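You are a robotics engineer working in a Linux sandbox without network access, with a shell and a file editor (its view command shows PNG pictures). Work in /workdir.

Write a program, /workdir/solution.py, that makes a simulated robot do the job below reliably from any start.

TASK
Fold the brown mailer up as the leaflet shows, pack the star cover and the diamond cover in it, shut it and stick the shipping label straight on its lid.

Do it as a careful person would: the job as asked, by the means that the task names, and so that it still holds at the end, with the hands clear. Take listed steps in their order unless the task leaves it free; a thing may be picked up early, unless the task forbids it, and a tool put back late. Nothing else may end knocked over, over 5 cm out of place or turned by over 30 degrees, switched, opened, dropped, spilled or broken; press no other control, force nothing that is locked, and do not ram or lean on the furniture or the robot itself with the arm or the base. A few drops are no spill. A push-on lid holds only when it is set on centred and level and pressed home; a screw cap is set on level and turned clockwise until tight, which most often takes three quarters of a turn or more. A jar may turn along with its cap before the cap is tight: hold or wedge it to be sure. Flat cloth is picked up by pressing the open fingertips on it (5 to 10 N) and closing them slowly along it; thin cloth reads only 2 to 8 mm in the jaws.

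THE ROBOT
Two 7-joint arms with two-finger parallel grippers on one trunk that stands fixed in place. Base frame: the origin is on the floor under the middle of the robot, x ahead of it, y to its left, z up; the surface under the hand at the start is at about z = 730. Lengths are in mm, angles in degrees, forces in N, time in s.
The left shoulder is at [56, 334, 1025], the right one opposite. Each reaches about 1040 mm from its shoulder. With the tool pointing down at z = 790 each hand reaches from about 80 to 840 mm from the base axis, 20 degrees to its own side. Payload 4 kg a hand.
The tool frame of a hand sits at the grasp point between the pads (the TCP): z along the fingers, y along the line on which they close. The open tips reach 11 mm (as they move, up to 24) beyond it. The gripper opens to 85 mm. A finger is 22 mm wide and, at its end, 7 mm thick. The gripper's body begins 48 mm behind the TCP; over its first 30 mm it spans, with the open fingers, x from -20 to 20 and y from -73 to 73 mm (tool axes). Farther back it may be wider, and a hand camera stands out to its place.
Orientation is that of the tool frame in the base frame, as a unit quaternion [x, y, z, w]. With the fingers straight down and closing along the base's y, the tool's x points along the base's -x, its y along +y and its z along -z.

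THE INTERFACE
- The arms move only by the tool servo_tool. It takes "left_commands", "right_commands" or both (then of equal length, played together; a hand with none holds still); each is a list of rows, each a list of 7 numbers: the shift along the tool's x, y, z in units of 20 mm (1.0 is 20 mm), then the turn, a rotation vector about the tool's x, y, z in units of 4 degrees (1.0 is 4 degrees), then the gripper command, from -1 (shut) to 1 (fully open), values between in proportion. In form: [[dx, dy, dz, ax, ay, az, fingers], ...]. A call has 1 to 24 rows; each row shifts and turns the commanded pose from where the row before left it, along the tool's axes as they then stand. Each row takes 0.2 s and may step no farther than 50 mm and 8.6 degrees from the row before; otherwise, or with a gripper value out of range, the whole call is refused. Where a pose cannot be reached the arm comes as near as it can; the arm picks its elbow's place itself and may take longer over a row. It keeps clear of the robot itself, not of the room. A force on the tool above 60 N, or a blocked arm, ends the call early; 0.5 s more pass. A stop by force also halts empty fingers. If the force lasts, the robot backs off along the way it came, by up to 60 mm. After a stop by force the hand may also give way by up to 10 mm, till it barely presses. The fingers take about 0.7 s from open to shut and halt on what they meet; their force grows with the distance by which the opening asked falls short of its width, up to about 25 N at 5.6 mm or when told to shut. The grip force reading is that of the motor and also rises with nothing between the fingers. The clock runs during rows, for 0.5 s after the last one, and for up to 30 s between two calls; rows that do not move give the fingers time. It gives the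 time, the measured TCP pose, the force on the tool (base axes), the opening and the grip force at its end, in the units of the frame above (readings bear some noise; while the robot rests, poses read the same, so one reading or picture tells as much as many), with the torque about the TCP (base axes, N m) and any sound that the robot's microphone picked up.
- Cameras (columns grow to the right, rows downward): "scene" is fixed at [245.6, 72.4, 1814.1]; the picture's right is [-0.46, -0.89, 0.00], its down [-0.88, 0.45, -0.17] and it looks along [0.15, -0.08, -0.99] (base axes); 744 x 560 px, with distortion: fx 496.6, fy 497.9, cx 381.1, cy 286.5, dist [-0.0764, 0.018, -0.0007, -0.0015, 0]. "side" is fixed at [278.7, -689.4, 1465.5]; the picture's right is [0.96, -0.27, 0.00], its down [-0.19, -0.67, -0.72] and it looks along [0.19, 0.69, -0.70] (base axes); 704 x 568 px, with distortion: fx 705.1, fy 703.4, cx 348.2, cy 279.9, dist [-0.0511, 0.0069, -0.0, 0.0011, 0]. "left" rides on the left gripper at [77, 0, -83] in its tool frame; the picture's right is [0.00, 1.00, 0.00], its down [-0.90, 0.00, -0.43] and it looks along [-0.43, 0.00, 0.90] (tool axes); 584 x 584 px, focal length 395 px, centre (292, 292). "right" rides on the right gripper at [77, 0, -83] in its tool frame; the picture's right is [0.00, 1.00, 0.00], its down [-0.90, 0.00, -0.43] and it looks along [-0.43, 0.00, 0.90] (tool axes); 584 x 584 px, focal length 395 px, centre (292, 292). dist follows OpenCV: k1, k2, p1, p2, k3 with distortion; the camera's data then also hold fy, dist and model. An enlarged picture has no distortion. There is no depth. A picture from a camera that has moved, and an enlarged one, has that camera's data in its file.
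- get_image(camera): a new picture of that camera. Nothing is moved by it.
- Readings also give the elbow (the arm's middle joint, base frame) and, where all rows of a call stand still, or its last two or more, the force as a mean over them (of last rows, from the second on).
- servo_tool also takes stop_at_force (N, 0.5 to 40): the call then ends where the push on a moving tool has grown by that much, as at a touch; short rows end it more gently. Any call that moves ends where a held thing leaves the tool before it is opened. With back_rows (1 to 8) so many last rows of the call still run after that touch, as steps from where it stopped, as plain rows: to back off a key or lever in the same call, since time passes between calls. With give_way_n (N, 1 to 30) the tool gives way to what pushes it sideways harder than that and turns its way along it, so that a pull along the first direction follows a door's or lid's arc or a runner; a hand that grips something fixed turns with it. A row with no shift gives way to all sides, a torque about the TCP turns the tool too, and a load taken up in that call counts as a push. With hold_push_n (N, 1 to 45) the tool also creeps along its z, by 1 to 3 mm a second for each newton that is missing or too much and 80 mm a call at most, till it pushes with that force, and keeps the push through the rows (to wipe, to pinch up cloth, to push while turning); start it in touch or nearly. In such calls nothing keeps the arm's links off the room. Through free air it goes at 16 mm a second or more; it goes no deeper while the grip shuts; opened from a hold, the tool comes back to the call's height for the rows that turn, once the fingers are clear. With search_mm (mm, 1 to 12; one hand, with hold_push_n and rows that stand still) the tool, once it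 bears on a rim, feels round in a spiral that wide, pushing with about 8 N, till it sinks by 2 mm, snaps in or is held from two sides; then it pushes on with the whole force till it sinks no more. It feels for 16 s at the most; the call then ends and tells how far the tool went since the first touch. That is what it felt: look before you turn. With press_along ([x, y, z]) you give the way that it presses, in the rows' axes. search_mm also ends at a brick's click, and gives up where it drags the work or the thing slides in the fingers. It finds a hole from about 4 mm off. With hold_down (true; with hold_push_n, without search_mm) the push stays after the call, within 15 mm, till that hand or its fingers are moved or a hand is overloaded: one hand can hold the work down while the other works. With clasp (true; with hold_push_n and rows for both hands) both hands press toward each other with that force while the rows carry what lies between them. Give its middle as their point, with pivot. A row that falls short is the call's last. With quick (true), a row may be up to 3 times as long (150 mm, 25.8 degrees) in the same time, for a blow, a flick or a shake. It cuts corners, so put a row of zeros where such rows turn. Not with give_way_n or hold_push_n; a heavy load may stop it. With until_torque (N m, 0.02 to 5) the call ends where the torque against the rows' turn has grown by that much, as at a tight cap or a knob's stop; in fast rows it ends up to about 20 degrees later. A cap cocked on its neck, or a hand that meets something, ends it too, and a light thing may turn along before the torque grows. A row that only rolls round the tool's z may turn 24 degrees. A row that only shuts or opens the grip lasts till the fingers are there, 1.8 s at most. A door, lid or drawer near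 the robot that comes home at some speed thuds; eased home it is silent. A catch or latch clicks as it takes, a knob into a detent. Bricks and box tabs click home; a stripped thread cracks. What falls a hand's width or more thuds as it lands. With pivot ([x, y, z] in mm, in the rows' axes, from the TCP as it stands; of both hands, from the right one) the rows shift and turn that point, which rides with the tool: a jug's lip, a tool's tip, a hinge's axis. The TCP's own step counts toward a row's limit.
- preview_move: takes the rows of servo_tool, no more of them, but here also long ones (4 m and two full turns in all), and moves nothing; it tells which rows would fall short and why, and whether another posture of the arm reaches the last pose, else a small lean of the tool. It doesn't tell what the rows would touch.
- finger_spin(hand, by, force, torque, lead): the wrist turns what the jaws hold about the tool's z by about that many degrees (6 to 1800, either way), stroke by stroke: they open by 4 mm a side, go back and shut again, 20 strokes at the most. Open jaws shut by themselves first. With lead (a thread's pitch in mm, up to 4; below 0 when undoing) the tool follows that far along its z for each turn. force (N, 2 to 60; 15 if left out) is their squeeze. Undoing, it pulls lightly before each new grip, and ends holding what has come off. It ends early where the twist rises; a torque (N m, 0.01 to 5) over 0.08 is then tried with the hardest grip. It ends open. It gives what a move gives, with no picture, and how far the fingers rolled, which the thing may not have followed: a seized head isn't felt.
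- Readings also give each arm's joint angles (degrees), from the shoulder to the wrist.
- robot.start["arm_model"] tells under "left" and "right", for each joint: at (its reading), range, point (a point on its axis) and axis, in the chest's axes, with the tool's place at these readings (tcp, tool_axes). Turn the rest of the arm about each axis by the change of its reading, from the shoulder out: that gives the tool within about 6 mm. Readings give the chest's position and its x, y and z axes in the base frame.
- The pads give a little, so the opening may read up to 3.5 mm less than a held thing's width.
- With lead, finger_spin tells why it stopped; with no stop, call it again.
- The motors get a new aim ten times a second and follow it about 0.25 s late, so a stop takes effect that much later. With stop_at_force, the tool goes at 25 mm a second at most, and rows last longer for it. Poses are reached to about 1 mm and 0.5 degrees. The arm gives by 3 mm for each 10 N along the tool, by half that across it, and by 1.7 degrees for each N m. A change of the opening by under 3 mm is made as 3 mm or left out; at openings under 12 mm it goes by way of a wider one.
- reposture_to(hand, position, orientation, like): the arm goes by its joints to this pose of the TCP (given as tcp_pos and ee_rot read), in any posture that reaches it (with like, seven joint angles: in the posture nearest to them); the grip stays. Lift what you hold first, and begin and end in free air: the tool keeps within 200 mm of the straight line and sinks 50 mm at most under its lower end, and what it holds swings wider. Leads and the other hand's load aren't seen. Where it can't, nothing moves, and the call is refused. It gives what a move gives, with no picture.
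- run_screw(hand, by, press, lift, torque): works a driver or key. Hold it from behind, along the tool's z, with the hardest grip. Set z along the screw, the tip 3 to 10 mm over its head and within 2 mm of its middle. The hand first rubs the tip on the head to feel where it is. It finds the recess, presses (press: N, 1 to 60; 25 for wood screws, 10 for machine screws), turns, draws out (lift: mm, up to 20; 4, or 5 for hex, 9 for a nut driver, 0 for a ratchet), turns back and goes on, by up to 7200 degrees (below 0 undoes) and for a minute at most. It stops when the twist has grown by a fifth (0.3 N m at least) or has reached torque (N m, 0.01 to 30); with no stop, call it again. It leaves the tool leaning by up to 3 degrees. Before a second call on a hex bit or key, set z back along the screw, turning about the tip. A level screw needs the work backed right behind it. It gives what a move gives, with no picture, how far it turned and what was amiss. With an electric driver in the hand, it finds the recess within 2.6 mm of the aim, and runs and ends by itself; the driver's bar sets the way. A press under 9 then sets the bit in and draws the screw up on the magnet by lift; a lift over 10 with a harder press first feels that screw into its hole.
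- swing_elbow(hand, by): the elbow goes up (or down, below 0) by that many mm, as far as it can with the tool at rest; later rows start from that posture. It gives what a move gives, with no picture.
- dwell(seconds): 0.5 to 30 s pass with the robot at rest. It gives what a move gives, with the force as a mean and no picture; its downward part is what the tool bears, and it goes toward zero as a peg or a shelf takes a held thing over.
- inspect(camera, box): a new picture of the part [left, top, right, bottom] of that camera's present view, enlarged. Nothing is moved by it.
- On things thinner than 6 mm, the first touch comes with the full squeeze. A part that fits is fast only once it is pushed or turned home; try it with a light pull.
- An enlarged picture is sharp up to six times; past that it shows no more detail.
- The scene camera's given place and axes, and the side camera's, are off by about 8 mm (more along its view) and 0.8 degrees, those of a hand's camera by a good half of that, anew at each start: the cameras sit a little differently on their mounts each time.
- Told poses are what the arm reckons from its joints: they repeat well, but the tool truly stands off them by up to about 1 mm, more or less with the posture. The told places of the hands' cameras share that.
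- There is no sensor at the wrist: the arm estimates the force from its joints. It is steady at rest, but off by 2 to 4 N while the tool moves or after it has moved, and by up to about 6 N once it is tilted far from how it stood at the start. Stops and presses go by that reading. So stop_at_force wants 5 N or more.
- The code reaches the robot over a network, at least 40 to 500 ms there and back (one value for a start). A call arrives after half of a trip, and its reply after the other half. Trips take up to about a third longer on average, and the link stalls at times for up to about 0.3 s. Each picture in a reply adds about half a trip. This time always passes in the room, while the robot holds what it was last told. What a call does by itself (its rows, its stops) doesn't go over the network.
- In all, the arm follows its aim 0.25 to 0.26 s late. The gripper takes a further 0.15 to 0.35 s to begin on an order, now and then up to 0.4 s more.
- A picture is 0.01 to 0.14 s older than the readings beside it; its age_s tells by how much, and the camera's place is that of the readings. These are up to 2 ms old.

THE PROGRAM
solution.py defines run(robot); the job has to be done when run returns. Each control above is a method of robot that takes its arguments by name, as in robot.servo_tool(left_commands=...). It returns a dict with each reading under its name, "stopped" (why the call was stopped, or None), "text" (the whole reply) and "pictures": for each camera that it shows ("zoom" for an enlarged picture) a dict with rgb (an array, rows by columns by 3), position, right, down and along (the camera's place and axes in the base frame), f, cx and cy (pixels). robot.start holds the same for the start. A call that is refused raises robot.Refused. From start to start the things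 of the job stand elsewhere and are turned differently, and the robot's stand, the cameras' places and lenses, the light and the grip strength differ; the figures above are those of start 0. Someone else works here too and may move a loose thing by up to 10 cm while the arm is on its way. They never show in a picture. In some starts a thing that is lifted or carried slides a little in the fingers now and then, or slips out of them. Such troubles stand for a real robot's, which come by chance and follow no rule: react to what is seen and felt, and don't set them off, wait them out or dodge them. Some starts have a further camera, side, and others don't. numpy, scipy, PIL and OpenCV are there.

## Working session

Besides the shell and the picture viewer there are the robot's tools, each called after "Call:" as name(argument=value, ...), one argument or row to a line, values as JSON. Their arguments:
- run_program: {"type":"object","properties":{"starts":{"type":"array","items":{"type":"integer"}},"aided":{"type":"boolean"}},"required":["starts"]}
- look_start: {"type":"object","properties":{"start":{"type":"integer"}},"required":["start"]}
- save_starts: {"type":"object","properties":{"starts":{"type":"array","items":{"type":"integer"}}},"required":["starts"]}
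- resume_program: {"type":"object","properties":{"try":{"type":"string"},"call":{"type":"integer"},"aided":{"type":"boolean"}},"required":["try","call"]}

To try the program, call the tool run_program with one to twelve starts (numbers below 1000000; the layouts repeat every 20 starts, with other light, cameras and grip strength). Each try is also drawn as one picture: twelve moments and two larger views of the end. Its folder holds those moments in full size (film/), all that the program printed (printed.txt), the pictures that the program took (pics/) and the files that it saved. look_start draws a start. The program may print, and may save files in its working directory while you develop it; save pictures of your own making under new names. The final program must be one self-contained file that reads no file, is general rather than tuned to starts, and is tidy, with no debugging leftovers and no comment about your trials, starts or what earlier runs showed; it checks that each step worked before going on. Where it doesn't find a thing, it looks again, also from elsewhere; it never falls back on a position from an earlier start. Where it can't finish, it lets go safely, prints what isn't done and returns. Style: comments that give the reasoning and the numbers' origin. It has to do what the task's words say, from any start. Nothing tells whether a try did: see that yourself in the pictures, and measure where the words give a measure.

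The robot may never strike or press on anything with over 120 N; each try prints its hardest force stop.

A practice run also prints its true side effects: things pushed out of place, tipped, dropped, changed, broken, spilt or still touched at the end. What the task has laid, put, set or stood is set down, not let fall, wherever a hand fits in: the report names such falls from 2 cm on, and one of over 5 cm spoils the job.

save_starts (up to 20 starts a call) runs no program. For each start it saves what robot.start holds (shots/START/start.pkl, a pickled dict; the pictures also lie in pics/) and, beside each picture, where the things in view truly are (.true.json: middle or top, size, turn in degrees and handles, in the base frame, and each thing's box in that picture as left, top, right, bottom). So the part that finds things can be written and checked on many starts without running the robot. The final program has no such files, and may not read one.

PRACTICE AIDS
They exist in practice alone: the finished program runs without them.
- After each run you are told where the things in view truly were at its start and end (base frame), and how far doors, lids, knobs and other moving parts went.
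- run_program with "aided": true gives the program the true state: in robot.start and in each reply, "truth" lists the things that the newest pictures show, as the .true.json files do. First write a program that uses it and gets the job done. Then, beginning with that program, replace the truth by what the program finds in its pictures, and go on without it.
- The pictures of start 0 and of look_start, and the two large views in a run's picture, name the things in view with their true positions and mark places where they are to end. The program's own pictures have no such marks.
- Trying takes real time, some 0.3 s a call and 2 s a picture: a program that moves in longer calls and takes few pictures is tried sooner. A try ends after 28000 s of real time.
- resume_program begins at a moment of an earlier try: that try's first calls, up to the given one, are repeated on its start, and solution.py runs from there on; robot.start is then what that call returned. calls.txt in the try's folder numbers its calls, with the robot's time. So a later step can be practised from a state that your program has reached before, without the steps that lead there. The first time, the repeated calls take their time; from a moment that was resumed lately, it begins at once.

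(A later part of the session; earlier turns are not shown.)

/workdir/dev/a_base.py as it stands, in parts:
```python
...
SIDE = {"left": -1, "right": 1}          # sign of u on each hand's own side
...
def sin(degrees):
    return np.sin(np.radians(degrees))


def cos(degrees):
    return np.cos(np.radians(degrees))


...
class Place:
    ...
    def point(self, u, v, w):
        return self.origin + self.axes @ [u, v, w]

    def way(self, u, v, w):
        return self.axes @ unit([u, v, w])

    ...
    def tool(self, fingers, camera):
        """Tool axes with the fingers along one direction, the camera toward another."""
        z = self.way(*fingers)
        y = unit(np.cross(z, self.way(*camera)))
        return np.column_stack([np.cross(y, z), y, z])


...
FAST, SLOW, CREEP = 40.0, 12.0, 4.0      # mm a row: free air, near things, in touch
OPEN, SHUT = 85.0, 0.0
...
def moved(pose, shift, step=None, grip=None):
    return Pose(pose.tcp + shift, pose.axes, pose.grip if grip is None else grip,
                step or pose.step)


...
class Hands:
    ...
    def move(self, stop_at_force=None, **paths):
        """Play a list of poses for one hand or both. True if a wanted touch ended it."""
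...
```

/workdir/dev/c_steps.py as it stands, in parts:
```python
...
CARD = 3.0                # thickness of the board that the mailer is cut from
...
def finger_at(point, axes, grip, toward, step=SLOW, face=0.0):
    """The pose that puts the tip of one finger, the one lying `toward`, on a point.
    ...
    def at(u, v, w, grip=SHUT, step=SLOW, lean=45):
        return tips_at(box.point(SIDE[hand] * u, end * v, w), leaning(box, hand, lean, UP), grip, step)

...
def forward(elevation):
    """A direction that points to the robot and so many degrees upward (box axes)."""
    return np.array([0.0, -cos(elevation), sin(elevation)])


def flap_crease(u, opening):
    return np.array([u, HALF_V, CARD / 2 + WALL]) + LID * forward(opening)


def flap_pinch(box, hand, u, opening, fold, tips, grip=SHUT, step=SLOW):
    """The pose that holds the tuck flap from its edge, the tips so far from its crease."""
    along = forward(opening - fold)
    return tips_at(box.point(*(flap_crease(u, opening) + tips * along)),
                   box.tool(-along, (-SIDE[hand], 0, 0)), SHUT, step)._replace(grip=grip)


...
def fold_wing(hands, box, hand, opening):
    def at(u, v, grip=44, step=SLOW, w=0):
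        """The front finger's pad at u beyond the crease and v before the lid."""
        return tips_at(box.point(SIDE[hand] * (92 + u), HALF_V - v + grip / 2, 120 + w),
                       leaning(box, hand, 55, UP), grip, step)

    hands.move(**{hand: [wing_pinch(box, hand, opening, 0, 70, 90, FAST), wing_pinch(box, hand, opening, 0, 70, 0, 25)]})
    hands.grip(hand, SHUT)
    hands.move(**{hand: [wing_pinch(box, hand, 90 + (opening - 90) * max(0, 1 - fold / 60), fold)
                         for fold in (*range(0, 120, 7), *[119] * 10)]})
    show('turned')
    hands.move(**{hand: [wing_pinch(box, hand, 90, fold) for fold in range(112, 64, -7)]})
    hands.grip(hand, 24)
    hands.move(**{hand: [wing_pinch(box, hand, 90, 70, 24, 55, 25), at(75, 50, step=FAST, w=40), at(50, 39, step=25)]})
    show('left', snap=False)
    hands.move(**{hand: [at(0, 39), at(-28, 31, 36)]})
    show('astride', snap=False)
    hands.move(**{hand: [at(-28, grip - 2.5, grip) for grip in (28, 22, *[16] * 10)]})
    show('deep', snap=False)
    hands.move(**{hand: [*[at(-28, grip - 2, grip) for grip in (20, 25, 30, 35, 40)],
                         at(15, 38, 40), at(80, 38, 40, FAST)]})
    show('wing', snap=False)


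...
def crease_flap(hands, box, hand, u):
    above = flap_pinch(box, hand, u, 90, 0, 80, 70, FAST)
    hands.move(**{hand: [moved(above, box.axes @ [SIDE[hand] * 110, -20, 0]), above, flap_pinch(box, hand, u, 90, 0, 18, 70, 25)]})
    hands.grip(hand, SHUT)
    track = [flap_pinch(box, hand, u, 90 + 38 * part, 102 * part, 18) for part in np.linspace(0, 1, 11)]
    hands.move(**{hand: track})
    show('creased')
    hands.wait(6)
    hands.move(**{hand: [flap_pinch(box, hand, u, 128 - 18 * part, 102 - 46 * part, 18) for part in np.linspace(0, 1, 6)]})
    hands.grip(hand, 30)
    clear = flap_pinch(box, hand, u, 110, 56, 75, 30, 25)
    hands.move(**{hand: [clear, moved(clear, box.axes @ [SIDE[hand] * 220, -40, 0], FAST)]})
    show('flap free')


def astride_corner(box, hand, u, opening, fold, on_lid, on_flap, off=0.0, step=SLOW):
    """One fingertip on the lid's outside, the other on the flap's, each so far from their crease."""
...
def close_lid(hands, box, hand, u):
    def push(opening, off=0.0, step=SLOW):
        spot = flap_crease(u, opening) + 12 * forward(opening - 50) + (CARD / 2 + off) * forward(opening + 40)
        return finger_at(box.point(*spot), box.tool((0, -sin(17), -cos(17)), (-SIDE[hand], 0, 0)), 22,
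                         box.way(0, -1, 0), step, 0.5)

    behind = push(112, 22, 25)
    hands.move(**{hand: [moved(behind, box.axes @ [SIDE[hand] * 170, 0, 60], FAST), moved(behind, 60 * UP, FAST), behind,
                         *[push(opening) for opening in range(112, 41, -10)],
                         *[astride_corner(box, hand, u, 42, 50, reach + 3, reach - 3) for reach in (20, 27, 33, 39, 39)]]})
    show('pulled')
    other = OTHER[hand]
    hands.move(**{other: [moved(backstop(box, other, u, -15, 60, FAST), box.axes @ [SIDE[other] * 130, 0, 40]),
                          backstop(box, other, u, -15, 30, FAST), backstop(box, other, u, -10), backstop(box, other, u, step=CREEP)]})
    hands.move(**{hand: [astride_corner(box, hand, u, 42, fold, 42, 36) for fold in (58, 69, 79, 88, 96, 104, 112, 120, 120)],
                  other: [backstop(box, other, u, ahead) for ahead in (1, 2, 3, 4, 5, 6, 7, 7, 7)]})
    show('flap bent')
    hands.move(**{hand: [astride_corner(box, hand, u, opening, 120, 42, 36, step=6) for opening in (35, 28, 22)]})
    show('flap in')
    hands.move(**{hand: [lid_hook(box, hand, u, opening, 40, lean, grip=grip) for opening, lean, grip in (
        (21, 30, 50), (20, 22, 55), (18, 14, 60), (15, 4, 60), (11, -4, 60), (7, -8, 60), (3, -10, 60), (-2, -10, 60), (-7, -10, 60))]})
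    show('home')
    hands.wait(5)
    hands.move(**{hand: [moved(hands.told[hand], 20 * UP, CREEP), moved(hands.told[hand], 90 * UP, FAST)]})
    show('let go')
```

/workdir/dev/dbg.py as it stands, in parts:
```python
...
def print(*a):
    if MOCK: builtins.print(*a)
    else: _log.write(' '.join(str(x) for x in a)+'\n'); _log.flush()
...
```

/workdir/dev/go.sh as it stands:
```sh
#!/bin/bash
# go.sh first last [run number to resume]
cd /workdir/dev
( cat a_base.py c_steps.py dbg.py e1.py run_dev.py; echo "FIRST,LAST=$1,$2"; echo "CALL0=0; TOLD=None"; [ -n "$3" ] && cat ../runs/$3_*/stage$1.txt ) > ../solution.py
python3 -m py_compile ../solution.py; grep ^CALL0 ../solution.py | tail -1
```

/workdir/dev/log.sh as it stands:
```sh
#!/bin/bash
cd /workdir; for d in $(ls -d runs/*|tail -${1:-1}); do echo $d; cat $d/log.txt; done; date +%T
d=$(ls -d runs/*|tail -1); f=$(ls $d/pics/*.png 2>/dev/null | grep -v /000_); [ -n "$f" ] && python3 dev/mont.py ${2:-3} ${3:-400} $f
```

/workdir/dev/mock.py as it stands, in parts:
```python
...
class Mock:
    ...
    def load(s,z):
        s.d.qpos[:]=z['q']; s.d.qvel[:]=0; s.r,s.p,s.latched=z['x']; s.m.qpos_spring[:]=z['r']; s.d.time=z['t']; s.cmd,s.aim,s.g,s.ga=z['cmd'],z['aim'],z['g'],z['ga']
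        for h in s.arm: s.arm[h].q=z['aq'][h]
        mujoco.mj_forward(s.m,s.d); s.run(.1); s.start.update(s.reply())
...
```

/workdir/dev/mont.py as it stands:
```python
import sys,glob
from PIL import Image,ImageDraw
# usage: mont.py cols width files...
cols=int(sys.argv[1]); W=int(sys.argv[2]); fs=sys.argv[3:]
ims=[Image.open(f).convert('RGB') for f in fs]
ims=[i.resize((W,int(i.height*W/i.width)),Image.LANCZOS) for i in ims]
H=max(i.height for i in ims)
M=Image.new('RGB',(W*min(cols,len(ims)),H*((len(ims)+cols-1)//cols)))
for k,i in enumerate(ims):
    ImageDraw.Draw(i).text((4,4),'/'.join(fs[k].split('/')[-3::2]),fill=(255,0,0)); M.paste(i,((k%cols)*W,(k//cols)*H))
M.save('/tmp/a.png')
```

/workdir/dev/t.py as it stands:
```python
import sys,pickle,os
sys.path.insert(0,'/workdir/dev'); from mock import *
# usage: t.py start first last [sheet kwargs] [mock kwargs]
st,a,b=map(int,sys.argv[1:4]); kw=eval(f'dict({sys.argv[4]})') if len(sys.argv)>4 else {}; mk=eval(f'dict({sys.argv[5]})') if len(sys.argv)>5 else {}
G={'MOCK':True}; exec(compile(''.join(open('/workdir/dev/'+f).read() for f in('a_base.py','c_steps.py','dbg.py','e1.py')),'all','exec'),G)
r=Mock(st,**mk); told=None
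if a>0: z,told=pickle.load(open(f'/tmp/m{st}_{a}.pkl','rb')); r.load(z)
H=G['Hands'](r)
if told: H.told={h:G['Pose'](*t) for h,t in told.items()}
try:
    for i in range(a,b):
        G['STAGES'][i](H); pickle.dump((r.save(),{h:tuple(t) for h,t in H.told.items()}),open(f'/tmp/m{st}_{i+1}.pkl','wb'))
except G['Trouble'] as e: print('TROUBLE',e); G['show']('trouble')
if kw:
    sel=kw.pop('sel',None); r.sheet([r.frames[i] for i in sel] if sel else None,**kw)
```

```bash
/workdir/dev/log.sh 1 4 330 | tail -n +9
```

```text
  ! 71 heard: click, click
[71 195s] seated l:d-1,1,1 F-2,0,0 w13.9 r:d0,1,3 F2,2,9 w9.5 liw=86 lwt=94 M=[492,-13,741]-91t0 
--- stage 7 ends at call 71
[77 216s] turned l:d-2,0,1 F0,-4,0 w3.1 r:d0,2,2 F1,3,6 w9.5 llw=119 bw~=90 M=[491,-13,740]-91t0 
[80 225s] left l:d-1,1,0 F-3,1,-2 w43.9 r:d0,1,2 F0,3,6 w9.5 llw=65 M=[491,-13,741]-91t0 
  stopped: row 8 (left hand): the held thing left the tool; the commanded pose is now the 
[82 229s] astride l:d0,1,0 F-6,1,0 w35.4 r:d1,-3,2 F1,-5,7 w9.5 llw=146 l=-21 M=[495,-18,741]-93t0 
[83 232s] deep l:d0,0,0 F-3,1,-3 w16.0 r:d2,-1,2 F2,-3,5 w9.5 llw=144 l=-23 M=[495,-15,741]-92t0 
[84 235s] wing l:d-1,0,0 F-4,0,-1 w40.1 r:d1,0,2 F2,-2,5 w9.5 bw=89 llw=84 M=[493,-14,740]-91t0 
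[87 242s] side held l:d1,0,2 F-2,0,4 w9.5 M=[492,-14,740]-91t0 
[93 264s] turned l:d1,-1,2 F-1,0,3 w9.5 r:d-1,-2,0 F3,-4,2 w2.7 bw=91 l=-2 rlw=117 fw~=93 M=[491,-14,741]-91t0 
[96 273s] left l:d1,-1,2 F-4,0,5 w9.5 r:d2,0,0 F-2,3,1 w43.9 rlw=64 M=[492,-15,741]-91t0 
[97 276s] astride l:d1,3,2 F-2,4,5 w9.5 r:d-1,0,0 F-5,2,0 w36.0 l=-21 rlw=144 fw~=91 M=[496,-10,741]-89t0 
[98 278s] deep l:d1,2,2 F0,1,2 w9.5 r:d-1,0,0 F-5,2,0 w16.0 M=[495,-11,741]-89t0 
[99 282s] wing l:d1,0,2 F-2,1,4 w9.5 r:d3,1,-1 F-2,3,-1 w40.5 bw=89 rlw=82 M=[493,-14,740]-90t0 
--- stage 8 ends at call 99
[102 292s] creased l:d1,-1,2 F0,1,3 w9.5 r:d-2,1,-1 F1,2,1 w0.0 l=-27 M=[493,-14,741]-90t0 
[106 305s] flap free l:d1,-2,2 F0,-2,2 w9.5 r:d6,-1,-1 F1,0,1 w29.9 l=-15 M=[492,-15,741]-91t0 
--- stage 9 ends at call 108
[110 316s] cover held l:d0,0,-1 F-1,-1,2 w54.1 lwt=92 M=[492,-16,740]-91t0 
[112 324s] cover down l:d0,-1,-1 F-1,-3,0 w54.1 M=[493,-15,740]-91t0 
[114 328s] cover left l:d-1,-1,-1 F-1,-2,0 w60.5 M=[497,-16,740]-91t0 
{'star cover': ([495.0, -17.0, 751.0], 0.0), 'diamond cover': ([477.0, 350.0, 748.0], -90.0)}
[116 334s] cover held l:d0,-1,-2 F-1,1,-1 w54.1 fw~=89 
[118 342s] cover down l:d0,-1,-2 F-1,-1,-1 w54.1  
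[120 347s] cover left l:d0,-1,-2 F0,0,0 w60.5 M=[498,-16,740]-91t0 
{'star cover': ([496.0, -17.0, 751.0], 0.0), 'diamond cover': ([499.0, -17.0, 770.0], -2.0)}
--- stage 10 ends at call 120
  ! 121 right hand out of reach, approached as far as the arm can: row 9 (row 9: joint 6 at its end (1 is at the shoulder); short by 12.0 mm and 0.0 degrees)
TROUBLE a hand could not reach its pose
[121 350s] error l:d0,0,0 F0,-2,0 w60.5 r:d0,0,0 F2,0,-1 w22.1  
18:27:08
```

```bash
cd /workdir/dev
python3 - <<'E'
s=open('c_steps.py').read()
s=s.replace("def at(u, v, grip=44, step=SLOW, w=0):","def at(u, v, grip=72, step=SLOW, w=0):")
s=s.replace("[at(0, 39), at(-28, 31, 36)]","[at(-12, 39), *[at(-12, 39, grip) for grip in (62, 52, 42, 42)], at(-28, 33, 36)]")
s=s.replace("above = flap_pinch(box, hand, u, 90, 0, 80, 70, FAST)","above = flap_pinch(box, hand, u, 93, 0, 75, OPEN, FAST)").replace("flap_pinch(box, hand, u, 90, 0, 18, 70, 25)","flap_pinch(box, hand, u, 93, 0, 18, OPEN, 25)")
a=s.index("    def push(opening"); b=s.index("                         *[astride_corner(box, hand, u, 42, 50")
s=s[:a]+'''    def push(opening, step=SLOW):
        on_flap, lean = np.interp(opening, (60, 90), (12, 40)), np.interp(opening, (42, 90), (-17, 15))
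        spot = flap_crease(u, opening) + on_flap * forward(opening - 50) + CARD / 2 * forward(opening + 40)
        return finger_at(box.point(*spot), box.tool((0, sin(lean), -cos(lean)), (-SIDE[hand], 0, 0)), 22,
                         box.way(0, -1, 0), step, 0.5)

    behind = moved(push(112, FAST), 45 * box.way(0, 1, 0))
    hands.move(**{hand: [moved(behind, box.axes @ [SIDE[hand] * 170, 0, 10]), behind,
                         *[push(opening) for opening in range(112, 41, -10)],
'''+s[b:]
open('c_steps.py','w').write(s)
E
python3 t.py 3 7 11 "" "verbose=False" | grep -v cover | cut -c1-150; ./go.sh 7 11 031
```

```text
[6 180s] turned l:d0,1,0 F0,2,0 w2.1 r:d0,-1,0 F0,-2,-1 w8.5 bw=88 fw=88 lbe=90 lfe=90 liw=89 llw=118 low=90 lwt=89 rbe=90 rfe=90 riw=90 row=90 rwt=90
      WARN {'ARMS CLOSE': 96, 'HANDS CLOSE': (0, 'L.wrist', 'R.wrist')}
[9 188s] left l:d0,0,0 F0,0,0 w72.0 r:d0,0,0 F0,0,0 w8.6 llw=68 M=[476,-20,742]-87t2 
      WARN {'ARMS CLOSE': 108, 'HANDS CLOSE': (0, 'L.wrist', 'R.wrist')}
[10 191s] astride l:d-1,2,0 F-1,5,0 w36.5 r:d1,-2,0 F1,-5,-1 w8.6 llw=128 l=-2 M=[477,-21,746]-88t3 
[11 194s] deep l:d-1,2,0 F-2,4,0 w17.3 r:d1,-2,0 F2,-4,0 w8.6 llw=150 M=[478,-21,746]-88t3 
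[12 196s] wing l:d0,0,0 F0,0,0 w40.0 r:d0,0,0 F0,0,0 w8.5 llw=86 M=[476,-19,743]-87t2 
[15 203s] side held l:d0,0,0 F0,0,0 w8.5 lwt=91 M=[476,-19,744]-87t3 
[21 221s] turned l:d0,1,0 F0,1,-1 w8.4 r:d0,-1,0 F0,-1,0 w2.3 l=1 rlw=119 M=[475,-19,743]-87t2 
      WARN {'ARMS CLOSE': 67, 'HANDS CLOSE': (19, 'L.wrist', 'R.wrist')}
[24 229s] left l:d0,0,0 F0,0,0 w8.6 r:d0,0,0 F0,0,0 w72.0 rlw=68 M=[476,-19,743]-87t2 
      WARN {'ARMS CLOSE': 77, 'HANDS CLOSE': (19, 'L.wrist', 'R.wrist')}
[25 232s] astride l:d0,2,0 F1,5,-1 w8.6 r:d0,-2,0 F-1,-5,0 w36.5 l=-2 rlw=128 M=[478,-18,746]-87t3 
[26 235s] deep l:d1,2,0 F1,4,0 w8.5 r:d-1,-2,0 F-1,-4,0 w17.4 rlw=150 
[27 238s] wing l:d0,0,0 F0,0,0 w8.4 r:d0,0,0 F0,0,0 w40.0 rlw=86 M=[477,-19,743]-87t2 
[30 245s] creased l:d1,-2,0 F2,-3,-1 w8.5 r:d1,2,5 F1,4,10 w1.7 l=-24 tf=94 M=[476,-21,744]-87t4 
      WARN {'ARMS CLOSE': 78}
[34 256s] flap free l:d0,0,0 F0,0,0 w8.7 r:d0,0,0 F0,0,0 w30.0 l=-10 tf=49 M=[482,-19,744]-87t3 
      WARN {'ARMS CLOSE': 78}
[50 299s] pulled l:d0,0,0 F0,0,0 w60.0 r:d0,0,2 F0,0,4 w72.1 bw=91 llw=88 l=45 rlw=88 tf=52 M=[483,-18,740]-87t0 
[52 306s] flap bent l:d5,0,0 F11,1,1 w0.0 r:d-4,-1,2 F-9,-1,6 w43.0 l=48 tf=112 M=[481,-18,740]-87t0 
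[53 308s] flap in l:d5,0,0 F11,0,1 w0.0 r:d-5,-1,1 F-10,-2,3 w42.9 l=67 tf=114 
[54 311s] home l:d0,0,0 F0,0,0 w0.0 r:d-1,0,6 F-2,0,14 w60.2 l=93 tf=86 M=[473,-18,740]-87t0 
[56 318s] let go l:d0,0,0 F0,0,0 w0.0 r:d0,0,0 F0,0,0 w60.0  
[58 321s] end l:d0,0,0 F0,0,0 w85.0 r:d0,0,0 F0,0,0 w60.0  
CALL0=71
```

Call:
resume_program(
  try="031_start3",
  call=71,
  aided=true,
)

```text
start 3: the program ran to its end; ended at 403 s after 71 calls; force stops 0; side effects: none; picture: runs/032_start3/film.png
truly, at the start (base frame, mm): brown mailer middle [447.0, -30.0, 740.0], turned -90.0 degrees; star cover middle [477.0, 260.0, 748.0], turned -90.0 degrees; brown mailer inside top [451.0, -30.0, 742.0], turned -90.0 degrees; diamond cover middle [477.0, 350.0, 748.0], turned -90.0 degrees; shipping label middle [471.0, -365.0, 814.0], turned -90.0 degrees; brown mailer right back ear middle [535.0, -155.0, 740.0], turned to 0.0 degrees (shut 90.0, open 0.0); brown mailer left inner wall middle [447.0, 174.0, 740.0], turned to 0.0 degrees (shut 90.0, open 0.0); brown mailer left wall top middle [447.0, 140.0, 740.0], turned to 0.0 degrees (shut 90.0, open 0.0); brown mailer right outer wall middle [447.0, -165.0, 740.0], turned to -0.0 degrees (shut 90.0, open 0.0); brown mailer left back ear middle [535.0, 95.0, 740.0], turned to 0.0 degrees (shut 90.0, open 0.0); brown mailer right lid wing middle [624.0, -145.0, 740.0], turned to 0.0 degrees (shut 90.0, open 0.0); brown mailer left outer wall middle [447.0, 105.0, 740.0], turned to -0.0 degrees (shut 90.0, open 0.0); brown mailer right wall top middle [447.0, -200.0, 740.0], turned to 0.0 degrees (shut 90.0, open 0.0); brown mailer back wall middle [536.0, -30.0, 740.0], turned to -0.0 degrees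 (shut 90.0, open 0.0); white work board middle [532.0, -30.0, 734.0], turned -90.0 degrees; brown mailer right inner wall middle [447.0, -234.0, 740.0], turned to 0.0 degrees (shut 90.0, open 0.0)
truly, at the end (base frame, mm): brown mailer middle [495.0, -18.0, 740.0], turned -87.0 degrees; star cover middle [491.0, -18.0, 751.0], turned 2.0 degrees; diamond cover middle [495.0, -18.0, 770.0], turned 2.0 degrees; shipping label middle [472.0, -365.0, 814.0], turned -90.0 degrees; brown mailer left lid wing middle [511.0, 98.0, 847.0], turned to -6.5 degrees (shut 90.0, open 0.0); label feeder middle [509.0, -365.0, 776.0], turned -90.0 degrees; brown mailer left wall top middle [490.0, 82.0, 803.0], turned to 94.9 degrees (shut 90.0, open 0.0); brown mailer left outer wall middle [489.0, 85.0, 772.0], turned to 89.6 degrees (shut 90.0, open 0.0); brown mailer lid middle [515.0, -17.0, 845.0], turned to 43.1 degrees (shut 90.0, open 0.0); brown mailer tuck flap middle [449.0, -21.0, 886.0], turned to 47.4 degrees (shut 90.0, open 0.0); brown mailer back wall middle [552.0, -15.0, 772.0], turned to 89.5 degrees (shut 90.0, open 0.0); brown mailer front wall middle [438.0, -21.0, 772.0], turned to 90.6 degrees (shut 90.0, open 0.0); brown mailer right lid wing middle [522.0, -132.0, 847.0], turned to -6.6 degrees (shut 90.0, open 0.0); brown mailer right wall top middle [500.0, -118.0, 803.0], turned to 94.9 degrees (shut 90.0, open 0.0); white work board middle [533.0, -30.0, 734.0], turned -90.0 degrees; brown mailer right outer wall middle [500.0, -122.0, 772.0], turned to 89.6 degrees (shut 90.0, open 0.0)
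truly, parts that move: brown mailer right back ear turns from 90 (shut) to 0 (open) degrees: 0 at the start, 0 to 0 on the way, 0 at the end; brown mailer left inner wall turns from 90 (shut) to 0 (open) degrees: 0 at the start, 0 to 109.5 on the way, 85.1 at the end; brown mailer left wall top turns from 90 (shut) to 0 (open) degrees: 0 at the start, 0 to 97.7 on the way, 94.9 at the end; brown mailer right outer wall turns from 90 (shut) to 0 (open) degrees: -0 at the start, -0 to 90.4 on the way, 89.6 at the end; brown mailer left back ear turns from 90 (shut) to 0 (open) degrees: 0 at the start, 0 to 90.2 on the way, 89.5 at the end; brown mailer right lid wing turns from 90 (shut) to 0 (open) degrees: 0 at the start, -6.6 to 119.3 on the way, -6.6 at the end; brown mailer left outer wall turns from 90 (shut) to 0 (open) degrees: -0 at the start, -0 to 90.4 on the way, 89.6 at the end; brown mailer right wall top turns from 90 (shut) to 0 (open) degrees: 0 at the start, 0 to 95.5 on the way, 94.9 at the end
```

```bash
/workdir/dev/log.sh 1 4 330
```

```text
runs/032_start3
[77 216s] turned l:d-2,0,1 F0,-4,0 w3.1 r:d0,2,2 F1,3,6 w9.5 fw=91 llw=119 lwt=94 rfe=90 riw=89 row=90 rwt=91 M=[491,-13,740]-91t0 
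[80 225s] left l:d0,1,1 F-3,0,-1 w72.1 r:d0,1,2 F1,3,7 w9.5 bw=90 lbe=90 llw=65 M=[491,-13,741]-91t0 
[81 228s] astride l:d4,9,4 F0,12,6 w42.5 r:d-1,-3,2 F-1,-3,8 w9.5 liw=86 llw=50 low=90 l=-6 M=[491,-17,743]-91t1 
[82 231s] deep l:d1,6,3 F-3,9,3 w42.2 r:d-1,-4,2 F0,-4,9 w9.5 M=[494,-18,742]-93t1 
  stopped: row 10 (left hand): the held thing left the tool; the commanded pose is now the
[84 235s] wing l:d-1,0,0 F-6,0,-1 w39.1 r:d-1,1,2 F-1,0,6 w9.5 M=[490,-13,741]-91t0 
[87 242s] side held l:d0,0,3 F-2,0,4 w9.5 lfe=90 bw~=93 fw~=92 M=[491,-13,740]-91t0 
[93 267s] turned l:d0,-1,3 F-1,-1,4 w9.5 r:d0,-1,0 F1,-2,2 w3.1 l=-1 rlw=119 M=[491,-14,741]-91t0 
[96 278s] left l:d0,-1,3 F-3,-1,4 w9.5 r:d0,0,-1 F-3,2,0 w72.8 rlw=65 
[97 280s] astride l:d-1,4,3 F-4,4,4 w9.5 r:d6,-9,2 F1,-9,5 w44.5 l=-10 rlw=51 M=[489,-9,742]-91t1 
[98 284s] deep l:d0,4,3 F-4,4,3 w9.5 r:d2,-6,1 F-2,-4,2 w43.9 M=[492,-9,742]-90t1 
  stopped: row 10 (right hand): the held thing left the tool; the commanded pose is now th
[100 288s] wing l:d0,-1,3 F-4,-1,5 w9.5 r:d-1,1,0 F-1,3,-1 w41.1 M=[490,-15,741]-91t0 
--- stage 8 ends at call 100
[103 298s] creased l:d1,-2,3 F-1,-1,4 w9.5 r:d0,1,3 F3,-1,7 w3.1 bw=87 l=-33 tf=100 M=[491,-15,741]-91t0 
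[107 311s] flap free l:d1,-2,3 F1,-2,4 w9.5 r:d-1,1,-1 F1,0,2 w29.9 bw=90 l=-15 tf=56 
--- stage 9 ends at call 109
[111 321s] cover held l:d0,-1,0 F-4,-2,3 w54.1 bw~=90 M=[491,-15,740]-91t0 
[113 329s] cover down l:d0,0,-1 F-2,0,-1 w54.1 M=[492,-16,741]-91t0 
[115 334s] cover left l:d1,0,0 F-2,-2,-1 w60.5 M=[495,-16,740]-91t0 
{'star cover': ([492.0, -15.0, 751.0], -1.0), 'diamond cover': ([477.0, 350.0, 748.0], -90.0)}
[117 340s] cover held l:d0,0,-2 F-2,-1,0 w54.1 fw~=90 
[119 348s] cover down l:d1,0,-1 F-2,-1,-1 w54.1  
[121 352s] cover left l:d0,0,-1 F-2,-2,-2 w60.5 M=[496,-16,740]-91t0 
{'star cover': ([494.0, -15.0, 751.0], -1.0), 'diamond cover': ([497.0, -16.0, 770.0], -1.0)}
--- stage 10 ends at call 121
[123 360s] pulled l:d-1,-1,-1 F-1,-2,-1 w60.5 r:d1,2,19 F-7,-3,33 w73.4 l=24 rwt=95 tf=72 M=[497,-15,746]-91t6 
[125 368s] flap bent l:d6,1,-1 F6,-3,-2 w0.0 r:d0,4,9 F-4,0,15 w58.5 tf=81 M=[497,-14,740]-91t0 
  stopped: row 5 (right hand): the held thing left the tool; the commanded pose is now the
  stopped: row 5 (right hand): the held thing left the tool; the commanded pose is now the
  stopped: row 4 (right hand): the held thing left the tool; the commanded pose is now the
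  stopped: row 5 (right hand): the held thing left the tool; the commanded pose is now the
  stopped: row 5 (right hand): the held thing left the tool; the commanded pose is now the
  stopped: row 5 (right hand): the held thing left the tool; the commanded pose is now the
[132 382s] flap in l:d8,2,1 F11,-3,0 w0.0 r:d-5,4,7 F-14,0,18 w53.7 l=46 tf=78 M=[498,-13,742]-90t1 
[133 386s] home l:d26,4,-2 F22,2,-4 w0.0 r:d-10,4,5 F-23,-1,19 w72.4 l=88 riw=85 tf=24 M=[505,-14,759]-88t19 
  stopped: row 7 (right hand): the held thing left the tool; the commanded pose is now the
[136 395s] let go l:d1,0,-1 F-2,0,-1 w0.0 r:d0,0,-1 F-2,0,2 w61.9 llw=-7 l=36 tf=48 M=[491,-18,741]-87t0 
[140 399s] end l:d-1,0,-1 F-4,-1,-2 w85.3 r:d0,0,-2 F2,1,0 w59.5 l=43 rlw=-7 M=[495,-18,740]-87t0 
--- stage 11 ends at call 142
18:38:05
```

```bash
cd /workdir/dev
python3 - <<'E'
s=open('c_steps.py').read()
s=s.replace("def at(u, v, grip=72, step=SLOW, w=0):","def at(u, v, grip=60, step=SLOW, w=0):")
s=s.replace("at(50, 39, step=25)","at(50, 27, step=25)")
s=s.replace("[at(-12, 39), *[at(-12, 39, grip) for grip in (62, 52, 42, 42)], at(-28, 33, 36)]","[at(-12, 28), *[at(-12, 28, grip) for grip in (50, 40, 31, 31)], at(-28, 28, 31)]")
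open('c_steps.py','w').write(s)
E
./go.sh 7 11 031; cp $(ls ../runs/032*/pics/*right.png | tail -1) /tmp/b.png
```

```text
CALL0=71
```

View /tmp/b.png

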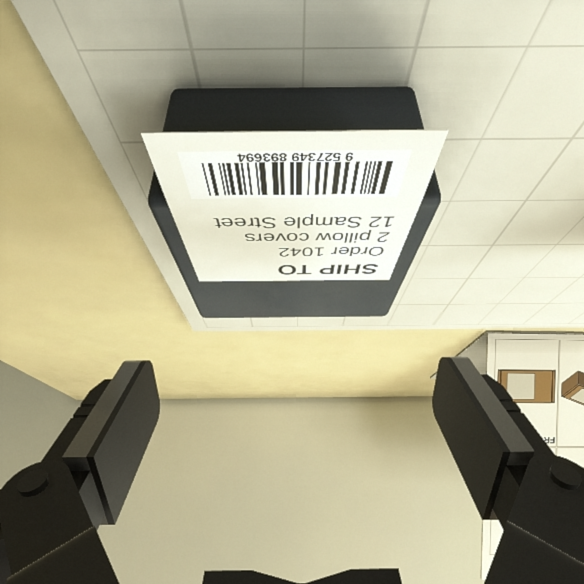

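Call:
resume_program(
  try="031_start3",
  call=71,
  aided=true,
)

```text
start 3: the program ran to its end; ended at 389 s after 62 calls; force stops 0; side effects: none; picture: runs/033_start3/film.png
truly, at the start (base frame, mm): brown mailer middle [447.0, -30.0, 740.0], turned -90.0 degrees; star cover middle [477.0, 260.0, 748.0], turned -90.0 degrees; brown mailer inside top [451.0, -30.0, 742.0], turned -90.0 degrees; diamond cover middle [477.0, 350.0, 748.0], turned -90.0 degrees; shipping label middle [471.0, -365.0, 814.0], turned -90.0 degrees; brown mailer right back ear middle [535.0, -155.0, 740.0], turned to 0.0 degrees (shut 90.0, open 0.0); brown mailer left inner wall middle [447.0, 174.0, 740.0], turned to 0.0 degrees (shut 90.0, open 0.0); brown mailer left wall top middle [447.0, 140.0, 740.0], turned to 0.0 degrees (shut 90.0, open 0.0); brown mailer right outer wall middle [447.0, -165.0, 740.0], turned to -0.0 degrees (shut 90.0, open 0.0); brown mailer left back ear middle [535.0, 95.0, 740.0], turned to 0.0 degrees (shut 90.0, open 0.0); brown mailer right lid wing middle [624.0, -145.0, 740.0], turned to 0.0 degrees (shut 90.0, open 0.0); brown mailer left outer wall middle [447.0, 105.0, 740.0], turned to -0.0 degrees (shut 90.0, open 0.0); brown mailer right wall top middle [447.0, -200.0, 740.0], turned to 0.0 degrees (shut 90.0, open 0.0); brown mailer back wall middle [536.0, -30.0, 740.0], turned to -0.0 degrees (shut 90.0, open 0.0); white work board middle [532.0, -30.0, 734.0], turned -90.0 degrees; brown mailer right inner wall middle [447.0, -234.0, 740.0], turned to 0.0 degrees (shut 90.0, open 0.0)
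truly, at the end (base frame, mm): brown mailer middle [490.0, -18.0, 740.0], turned -90.0 degrees; shipping label middle [472.0, -365.0, 814.0], turned -90.0 degrees; label feeder middle [509.0, -365.0, 776.0], turned -90.0 degrees; brown mailer left wall top middle [490.0, 82.0, 803.0], turned to 92.8 degrees (shut 90.0, open 0.0); brown mailer left outer wall middle [490.0, 86.0, 772.0], turned to 89.6 degrees (shut 90.0, open 0.0); brown mailer left lid wing middle [491.0, 75.0, 778.0], turned to 89.0 degrees (shut 90.0, open 0.0); brown mailer left inner wall middle [490.0, 79.0, 772.0], turned to 86.6 degrees (shut 90.0, open 0.0); brown mailer lid middle [490.0, -18.0, 801.0], turned to 91.2 degrees (shut 90.0, open 0.0); brown mailer back wall middle [547.0, -18.0, 772.0], turned to 91.2 degrees (shut 90.0, open 0.0); brown mailer tuck flap middle [435.0, -18.0, 771.0], turned to 88.4 degrees (shut 90.0, open 0.0); brown mailer front wall middle [432.0, -18.0, 772.0], turned to 89.2 degrees (shut 90.0, open 0.0); brown mailer right wall top middle [490.0, -118.0, 804.0], turned to 90.0 degrees (shut 90.0, open 0.0); white work board middle [532.0, -30.0, 734.0], turned -90.0 degrees; brown mailer right outer wall middle [490.0, -121.0, 772.0], turned to 89.6 degrees (shut 90.0, open 0.0); brown mailer right inner wall middle [490.0, -114.0, 773.0], turned to 89.3 degrees (shut 90.0, open 0.0); leaflet middle [888.0, 74.0, 863.0], turned -93.0 degrees
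truly, parts that move: brown mailer right back ear turns from 90 (shut) to 0 (open) degrees: 0 at the start, 0 to 0 on the way, 0 at the end; brown mailer left inner wall turns from 90 (shut) to 0 (open) degrees: 0 at the start, 0 to 86.8 on the way, 86.6 at the end; brown mailer left wall top turns from 90 (shut) to 0 (open) degrees: 0 at the start, 0 to 94 on the way, 92.8 at the end; brown mailer right outer wall turns from 90 (shut) to 0 (open) degrees: -0 at the start, -0 to 90.3 on the way, 89.6 at the end; brown mailer left back ear turns from 90 (shut) to 0 (open) degrees: 0 at the start, 0 to 0 on the way, 0 at the end; brown mailer right lid wing turns from 90 (shut) to 0 (open) degrees: 0 at the start, 0 to 156 on the way, 89.1 at the end; brown mailer left outer wall turns from 90 (shut) to 0 (open) degrees: -0 at the start, -0 to 90.3 on the way, 89.6 at the end; brown mailer right wall top turns from 90 (shut) to 0 (open) degrees: 0 at the start, 0 to 91.4 on the way, 90 at the end
```

```bash
/workdir/dev/log.sh 1 4 330 | grep -v cover
```

```text
runs/033_start3
[77 216s] turned l:d-2,0,1 F0,-4,0 w3.1 r:d0,2,2 F1,3,6 w9.5 fw=91 llw=119 lwt=94 rfe=90 riw=89 row=90 rwt=91 M=[491,-13,740]-91t0 
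[80 225s] left l:d-1,1,1 F-3,1,-2 w59.8 r:d0,1,2 F0,2,5 w9.5 bw=90 llw=65 low=90 M=[491,-13,741]-91t0 
[81 228s] astride l:d-1,1,1 F-4,1,-1 w31.3 r:d0,0,2 F0,1,7 w9.5 liw=86 llw=136 l=-4 M=[490,-14,742]-91t1 
[82 231s] deep l:d-1,0,1 F-2,0,-2 w15.0 r:d-1,0,2 F0,1,7 w9.5 llw=159 
[83 234s] wing l:d-2,1,1 F-3,1,-2 w39.4 r:d-1,1,2 F0,2,8 w9.5 llw=88 M=[490,-13,741]-91t0 
[86 242s] side held l:d0,0,3 F-3,0,5 w9.5 lfe=90 fw~=91 M=[491,-13,740]-91t0 
[92 267s] turned l:d1,0,3 F-2,0,3 w9.5 r:d-2,0,0 F2,-1,0 w2.7 l=-1 rlw=119 M=[492,-14,741]-91t0 
[95 278s] left l:d1,0,3 F-2,-2,2 w9.5 r:d0,0,-1 F-3,2,1 w59.8 rlw=65 
[96 281s] astride l:d0,0,3 F-2,0,5 w9.5 r:d0,-1,0 F-1,0,-1 w31.3 l=-3 rlw=137 M=[491,-13,742]-91t1 
[97 284s] deep l:d0,0,3 F-2,-1,4 w9.5 r:d-1,0,-1 F-2,2,-2 w16.3 rlw=156 
[98 286s] wing l:d0,0,3 F-1,-2,3 w9.5 r:d-1,0,-1 F0,4,-1 w40.5 l=-10 rlw=86 M=[491,-14,741]-91t0 
--- stage 8 ends at call 98
[101 297s] creased l:d1,0,3 F0,-1,5 w9.5 r:d-1,0,3 F3,-2,8 w2.7 bw=88 l=-34 tf=100 M=[492,-14,741]-91t0 
[105 310s] flap free l:d1,0,3 F-1,-2,4 w9.5 r:d-1,0,-1 F1,1,1 w29.9 bw=90 l=-15 tf=56 
--- stage 9 ends at call 107
--- stage 10 ends at call 119
[121 360s] pulled l:d-1,0,-2 F0,-2,-1 w60.5 r:d-1,1,1 F-2,-1,4 w75.1 l=51 rlw=88 tf=58 M=[530,-13,740]-90t0 
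[123 367s] flap bent l:d2,1,-1 F3,-1,-1 w0.0 r:d-2,0,0 F-3,0,5 w42.8 l=48 tf=121 M=[495,-17,740]-89t0 
[124 369s] flap in l:d1,1,-1 F1,0,0 w0.0 r:d-1,0,0 F1,0,4 w43.2 l=64 M=[493,-17,740]-89t0 
[125 372s] home l:d-1,0,-2 F-3,-3,-1 w0.0 r:d2,1,4 F4,0,10 w61.9 fw=89 l=91 tf=88 M=[490,-18,740]-90t0 
[127 381s] let go l:d-1,0,-1 F-2,-2,-1 w0.0 r:d-2,0,-3 F1,0,-1 w60.5  
[131 384s] end l:d-1,-1,-1 F-1,-1,-2 w85.3 r:d-2,0,-2 F0,1,2 w60.5 fw~=89 
--- stage 11 ends at call 133
18:46:18
```

```bash
cd /workdir
grep cover runs/033*/log.txt | cut -c1-120; python3 - <<'E'
import cv2,glob,json
f=sorted(glob.glob('/workdir/runs/033*/pics/*.png')); print(f)
for t in json.load(open('/workdir/shots/3/pics/000_scene.true.json'))['things']:
    if 'label' in t['name']: print(t)
E
python3 dev/mont.py 2 480 $(ls runs/033*/pics/*left.png | tail -1) $(ls runs/033*/pics/*zoom.png | tail -1)
```

```text
[109 320s] cover held l:d-2,0,1 F-3,-3,2 w54.1 M=[492,-13,740]-91t0 
[111 328s] cover down l:d-1,0,-1 F-1,-3,0 w54.1 M=[492,-13,741]-91t0 
[113 333s] cover left l:d-2,0,-1 F0,-3,0 w60.5 M=[495,-13,740]-91t0 
{'star cover': ([493.0, -11.0, 751.0], -1.0), 'diamond cover': ([477.0, 350.0, 748.0], -90.0)}
[115 339s] cover held l:d-2,0,-1 F-2,-1,3 w54.1  
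[117 347s] cover down l:d-1,0,-2 F-2,0,0 w54.1  
[119 351s] cover left l:d-2,0,-2 F-2,0,1 w60.5 M=[497,-13,740]-91t0 
{'star cover': ([494.0, -11.0, 751.0], -1.0), 'diamond cover': ([496.0, -11.0, 770.0], -1.0)}
['/workdir/runs/033_start3/pics/171_left.png', '/workdir/runs/033_start3/pics/172_side.png', '/workdir/runs/033_start3/pics/173_zoom.png', '/workdir/runs/033_start3/pics/175_right.png']
{'name': 'shipping label', 'centre': [471.0, -365.0, 814.0], 'size': [100.0, 92.0, 0.0], 'yaw': -90.0, 'tilt': 0, 'foot_top_z': [813.0, 815.0], 'box': [534, 238, 591, 291]}
```

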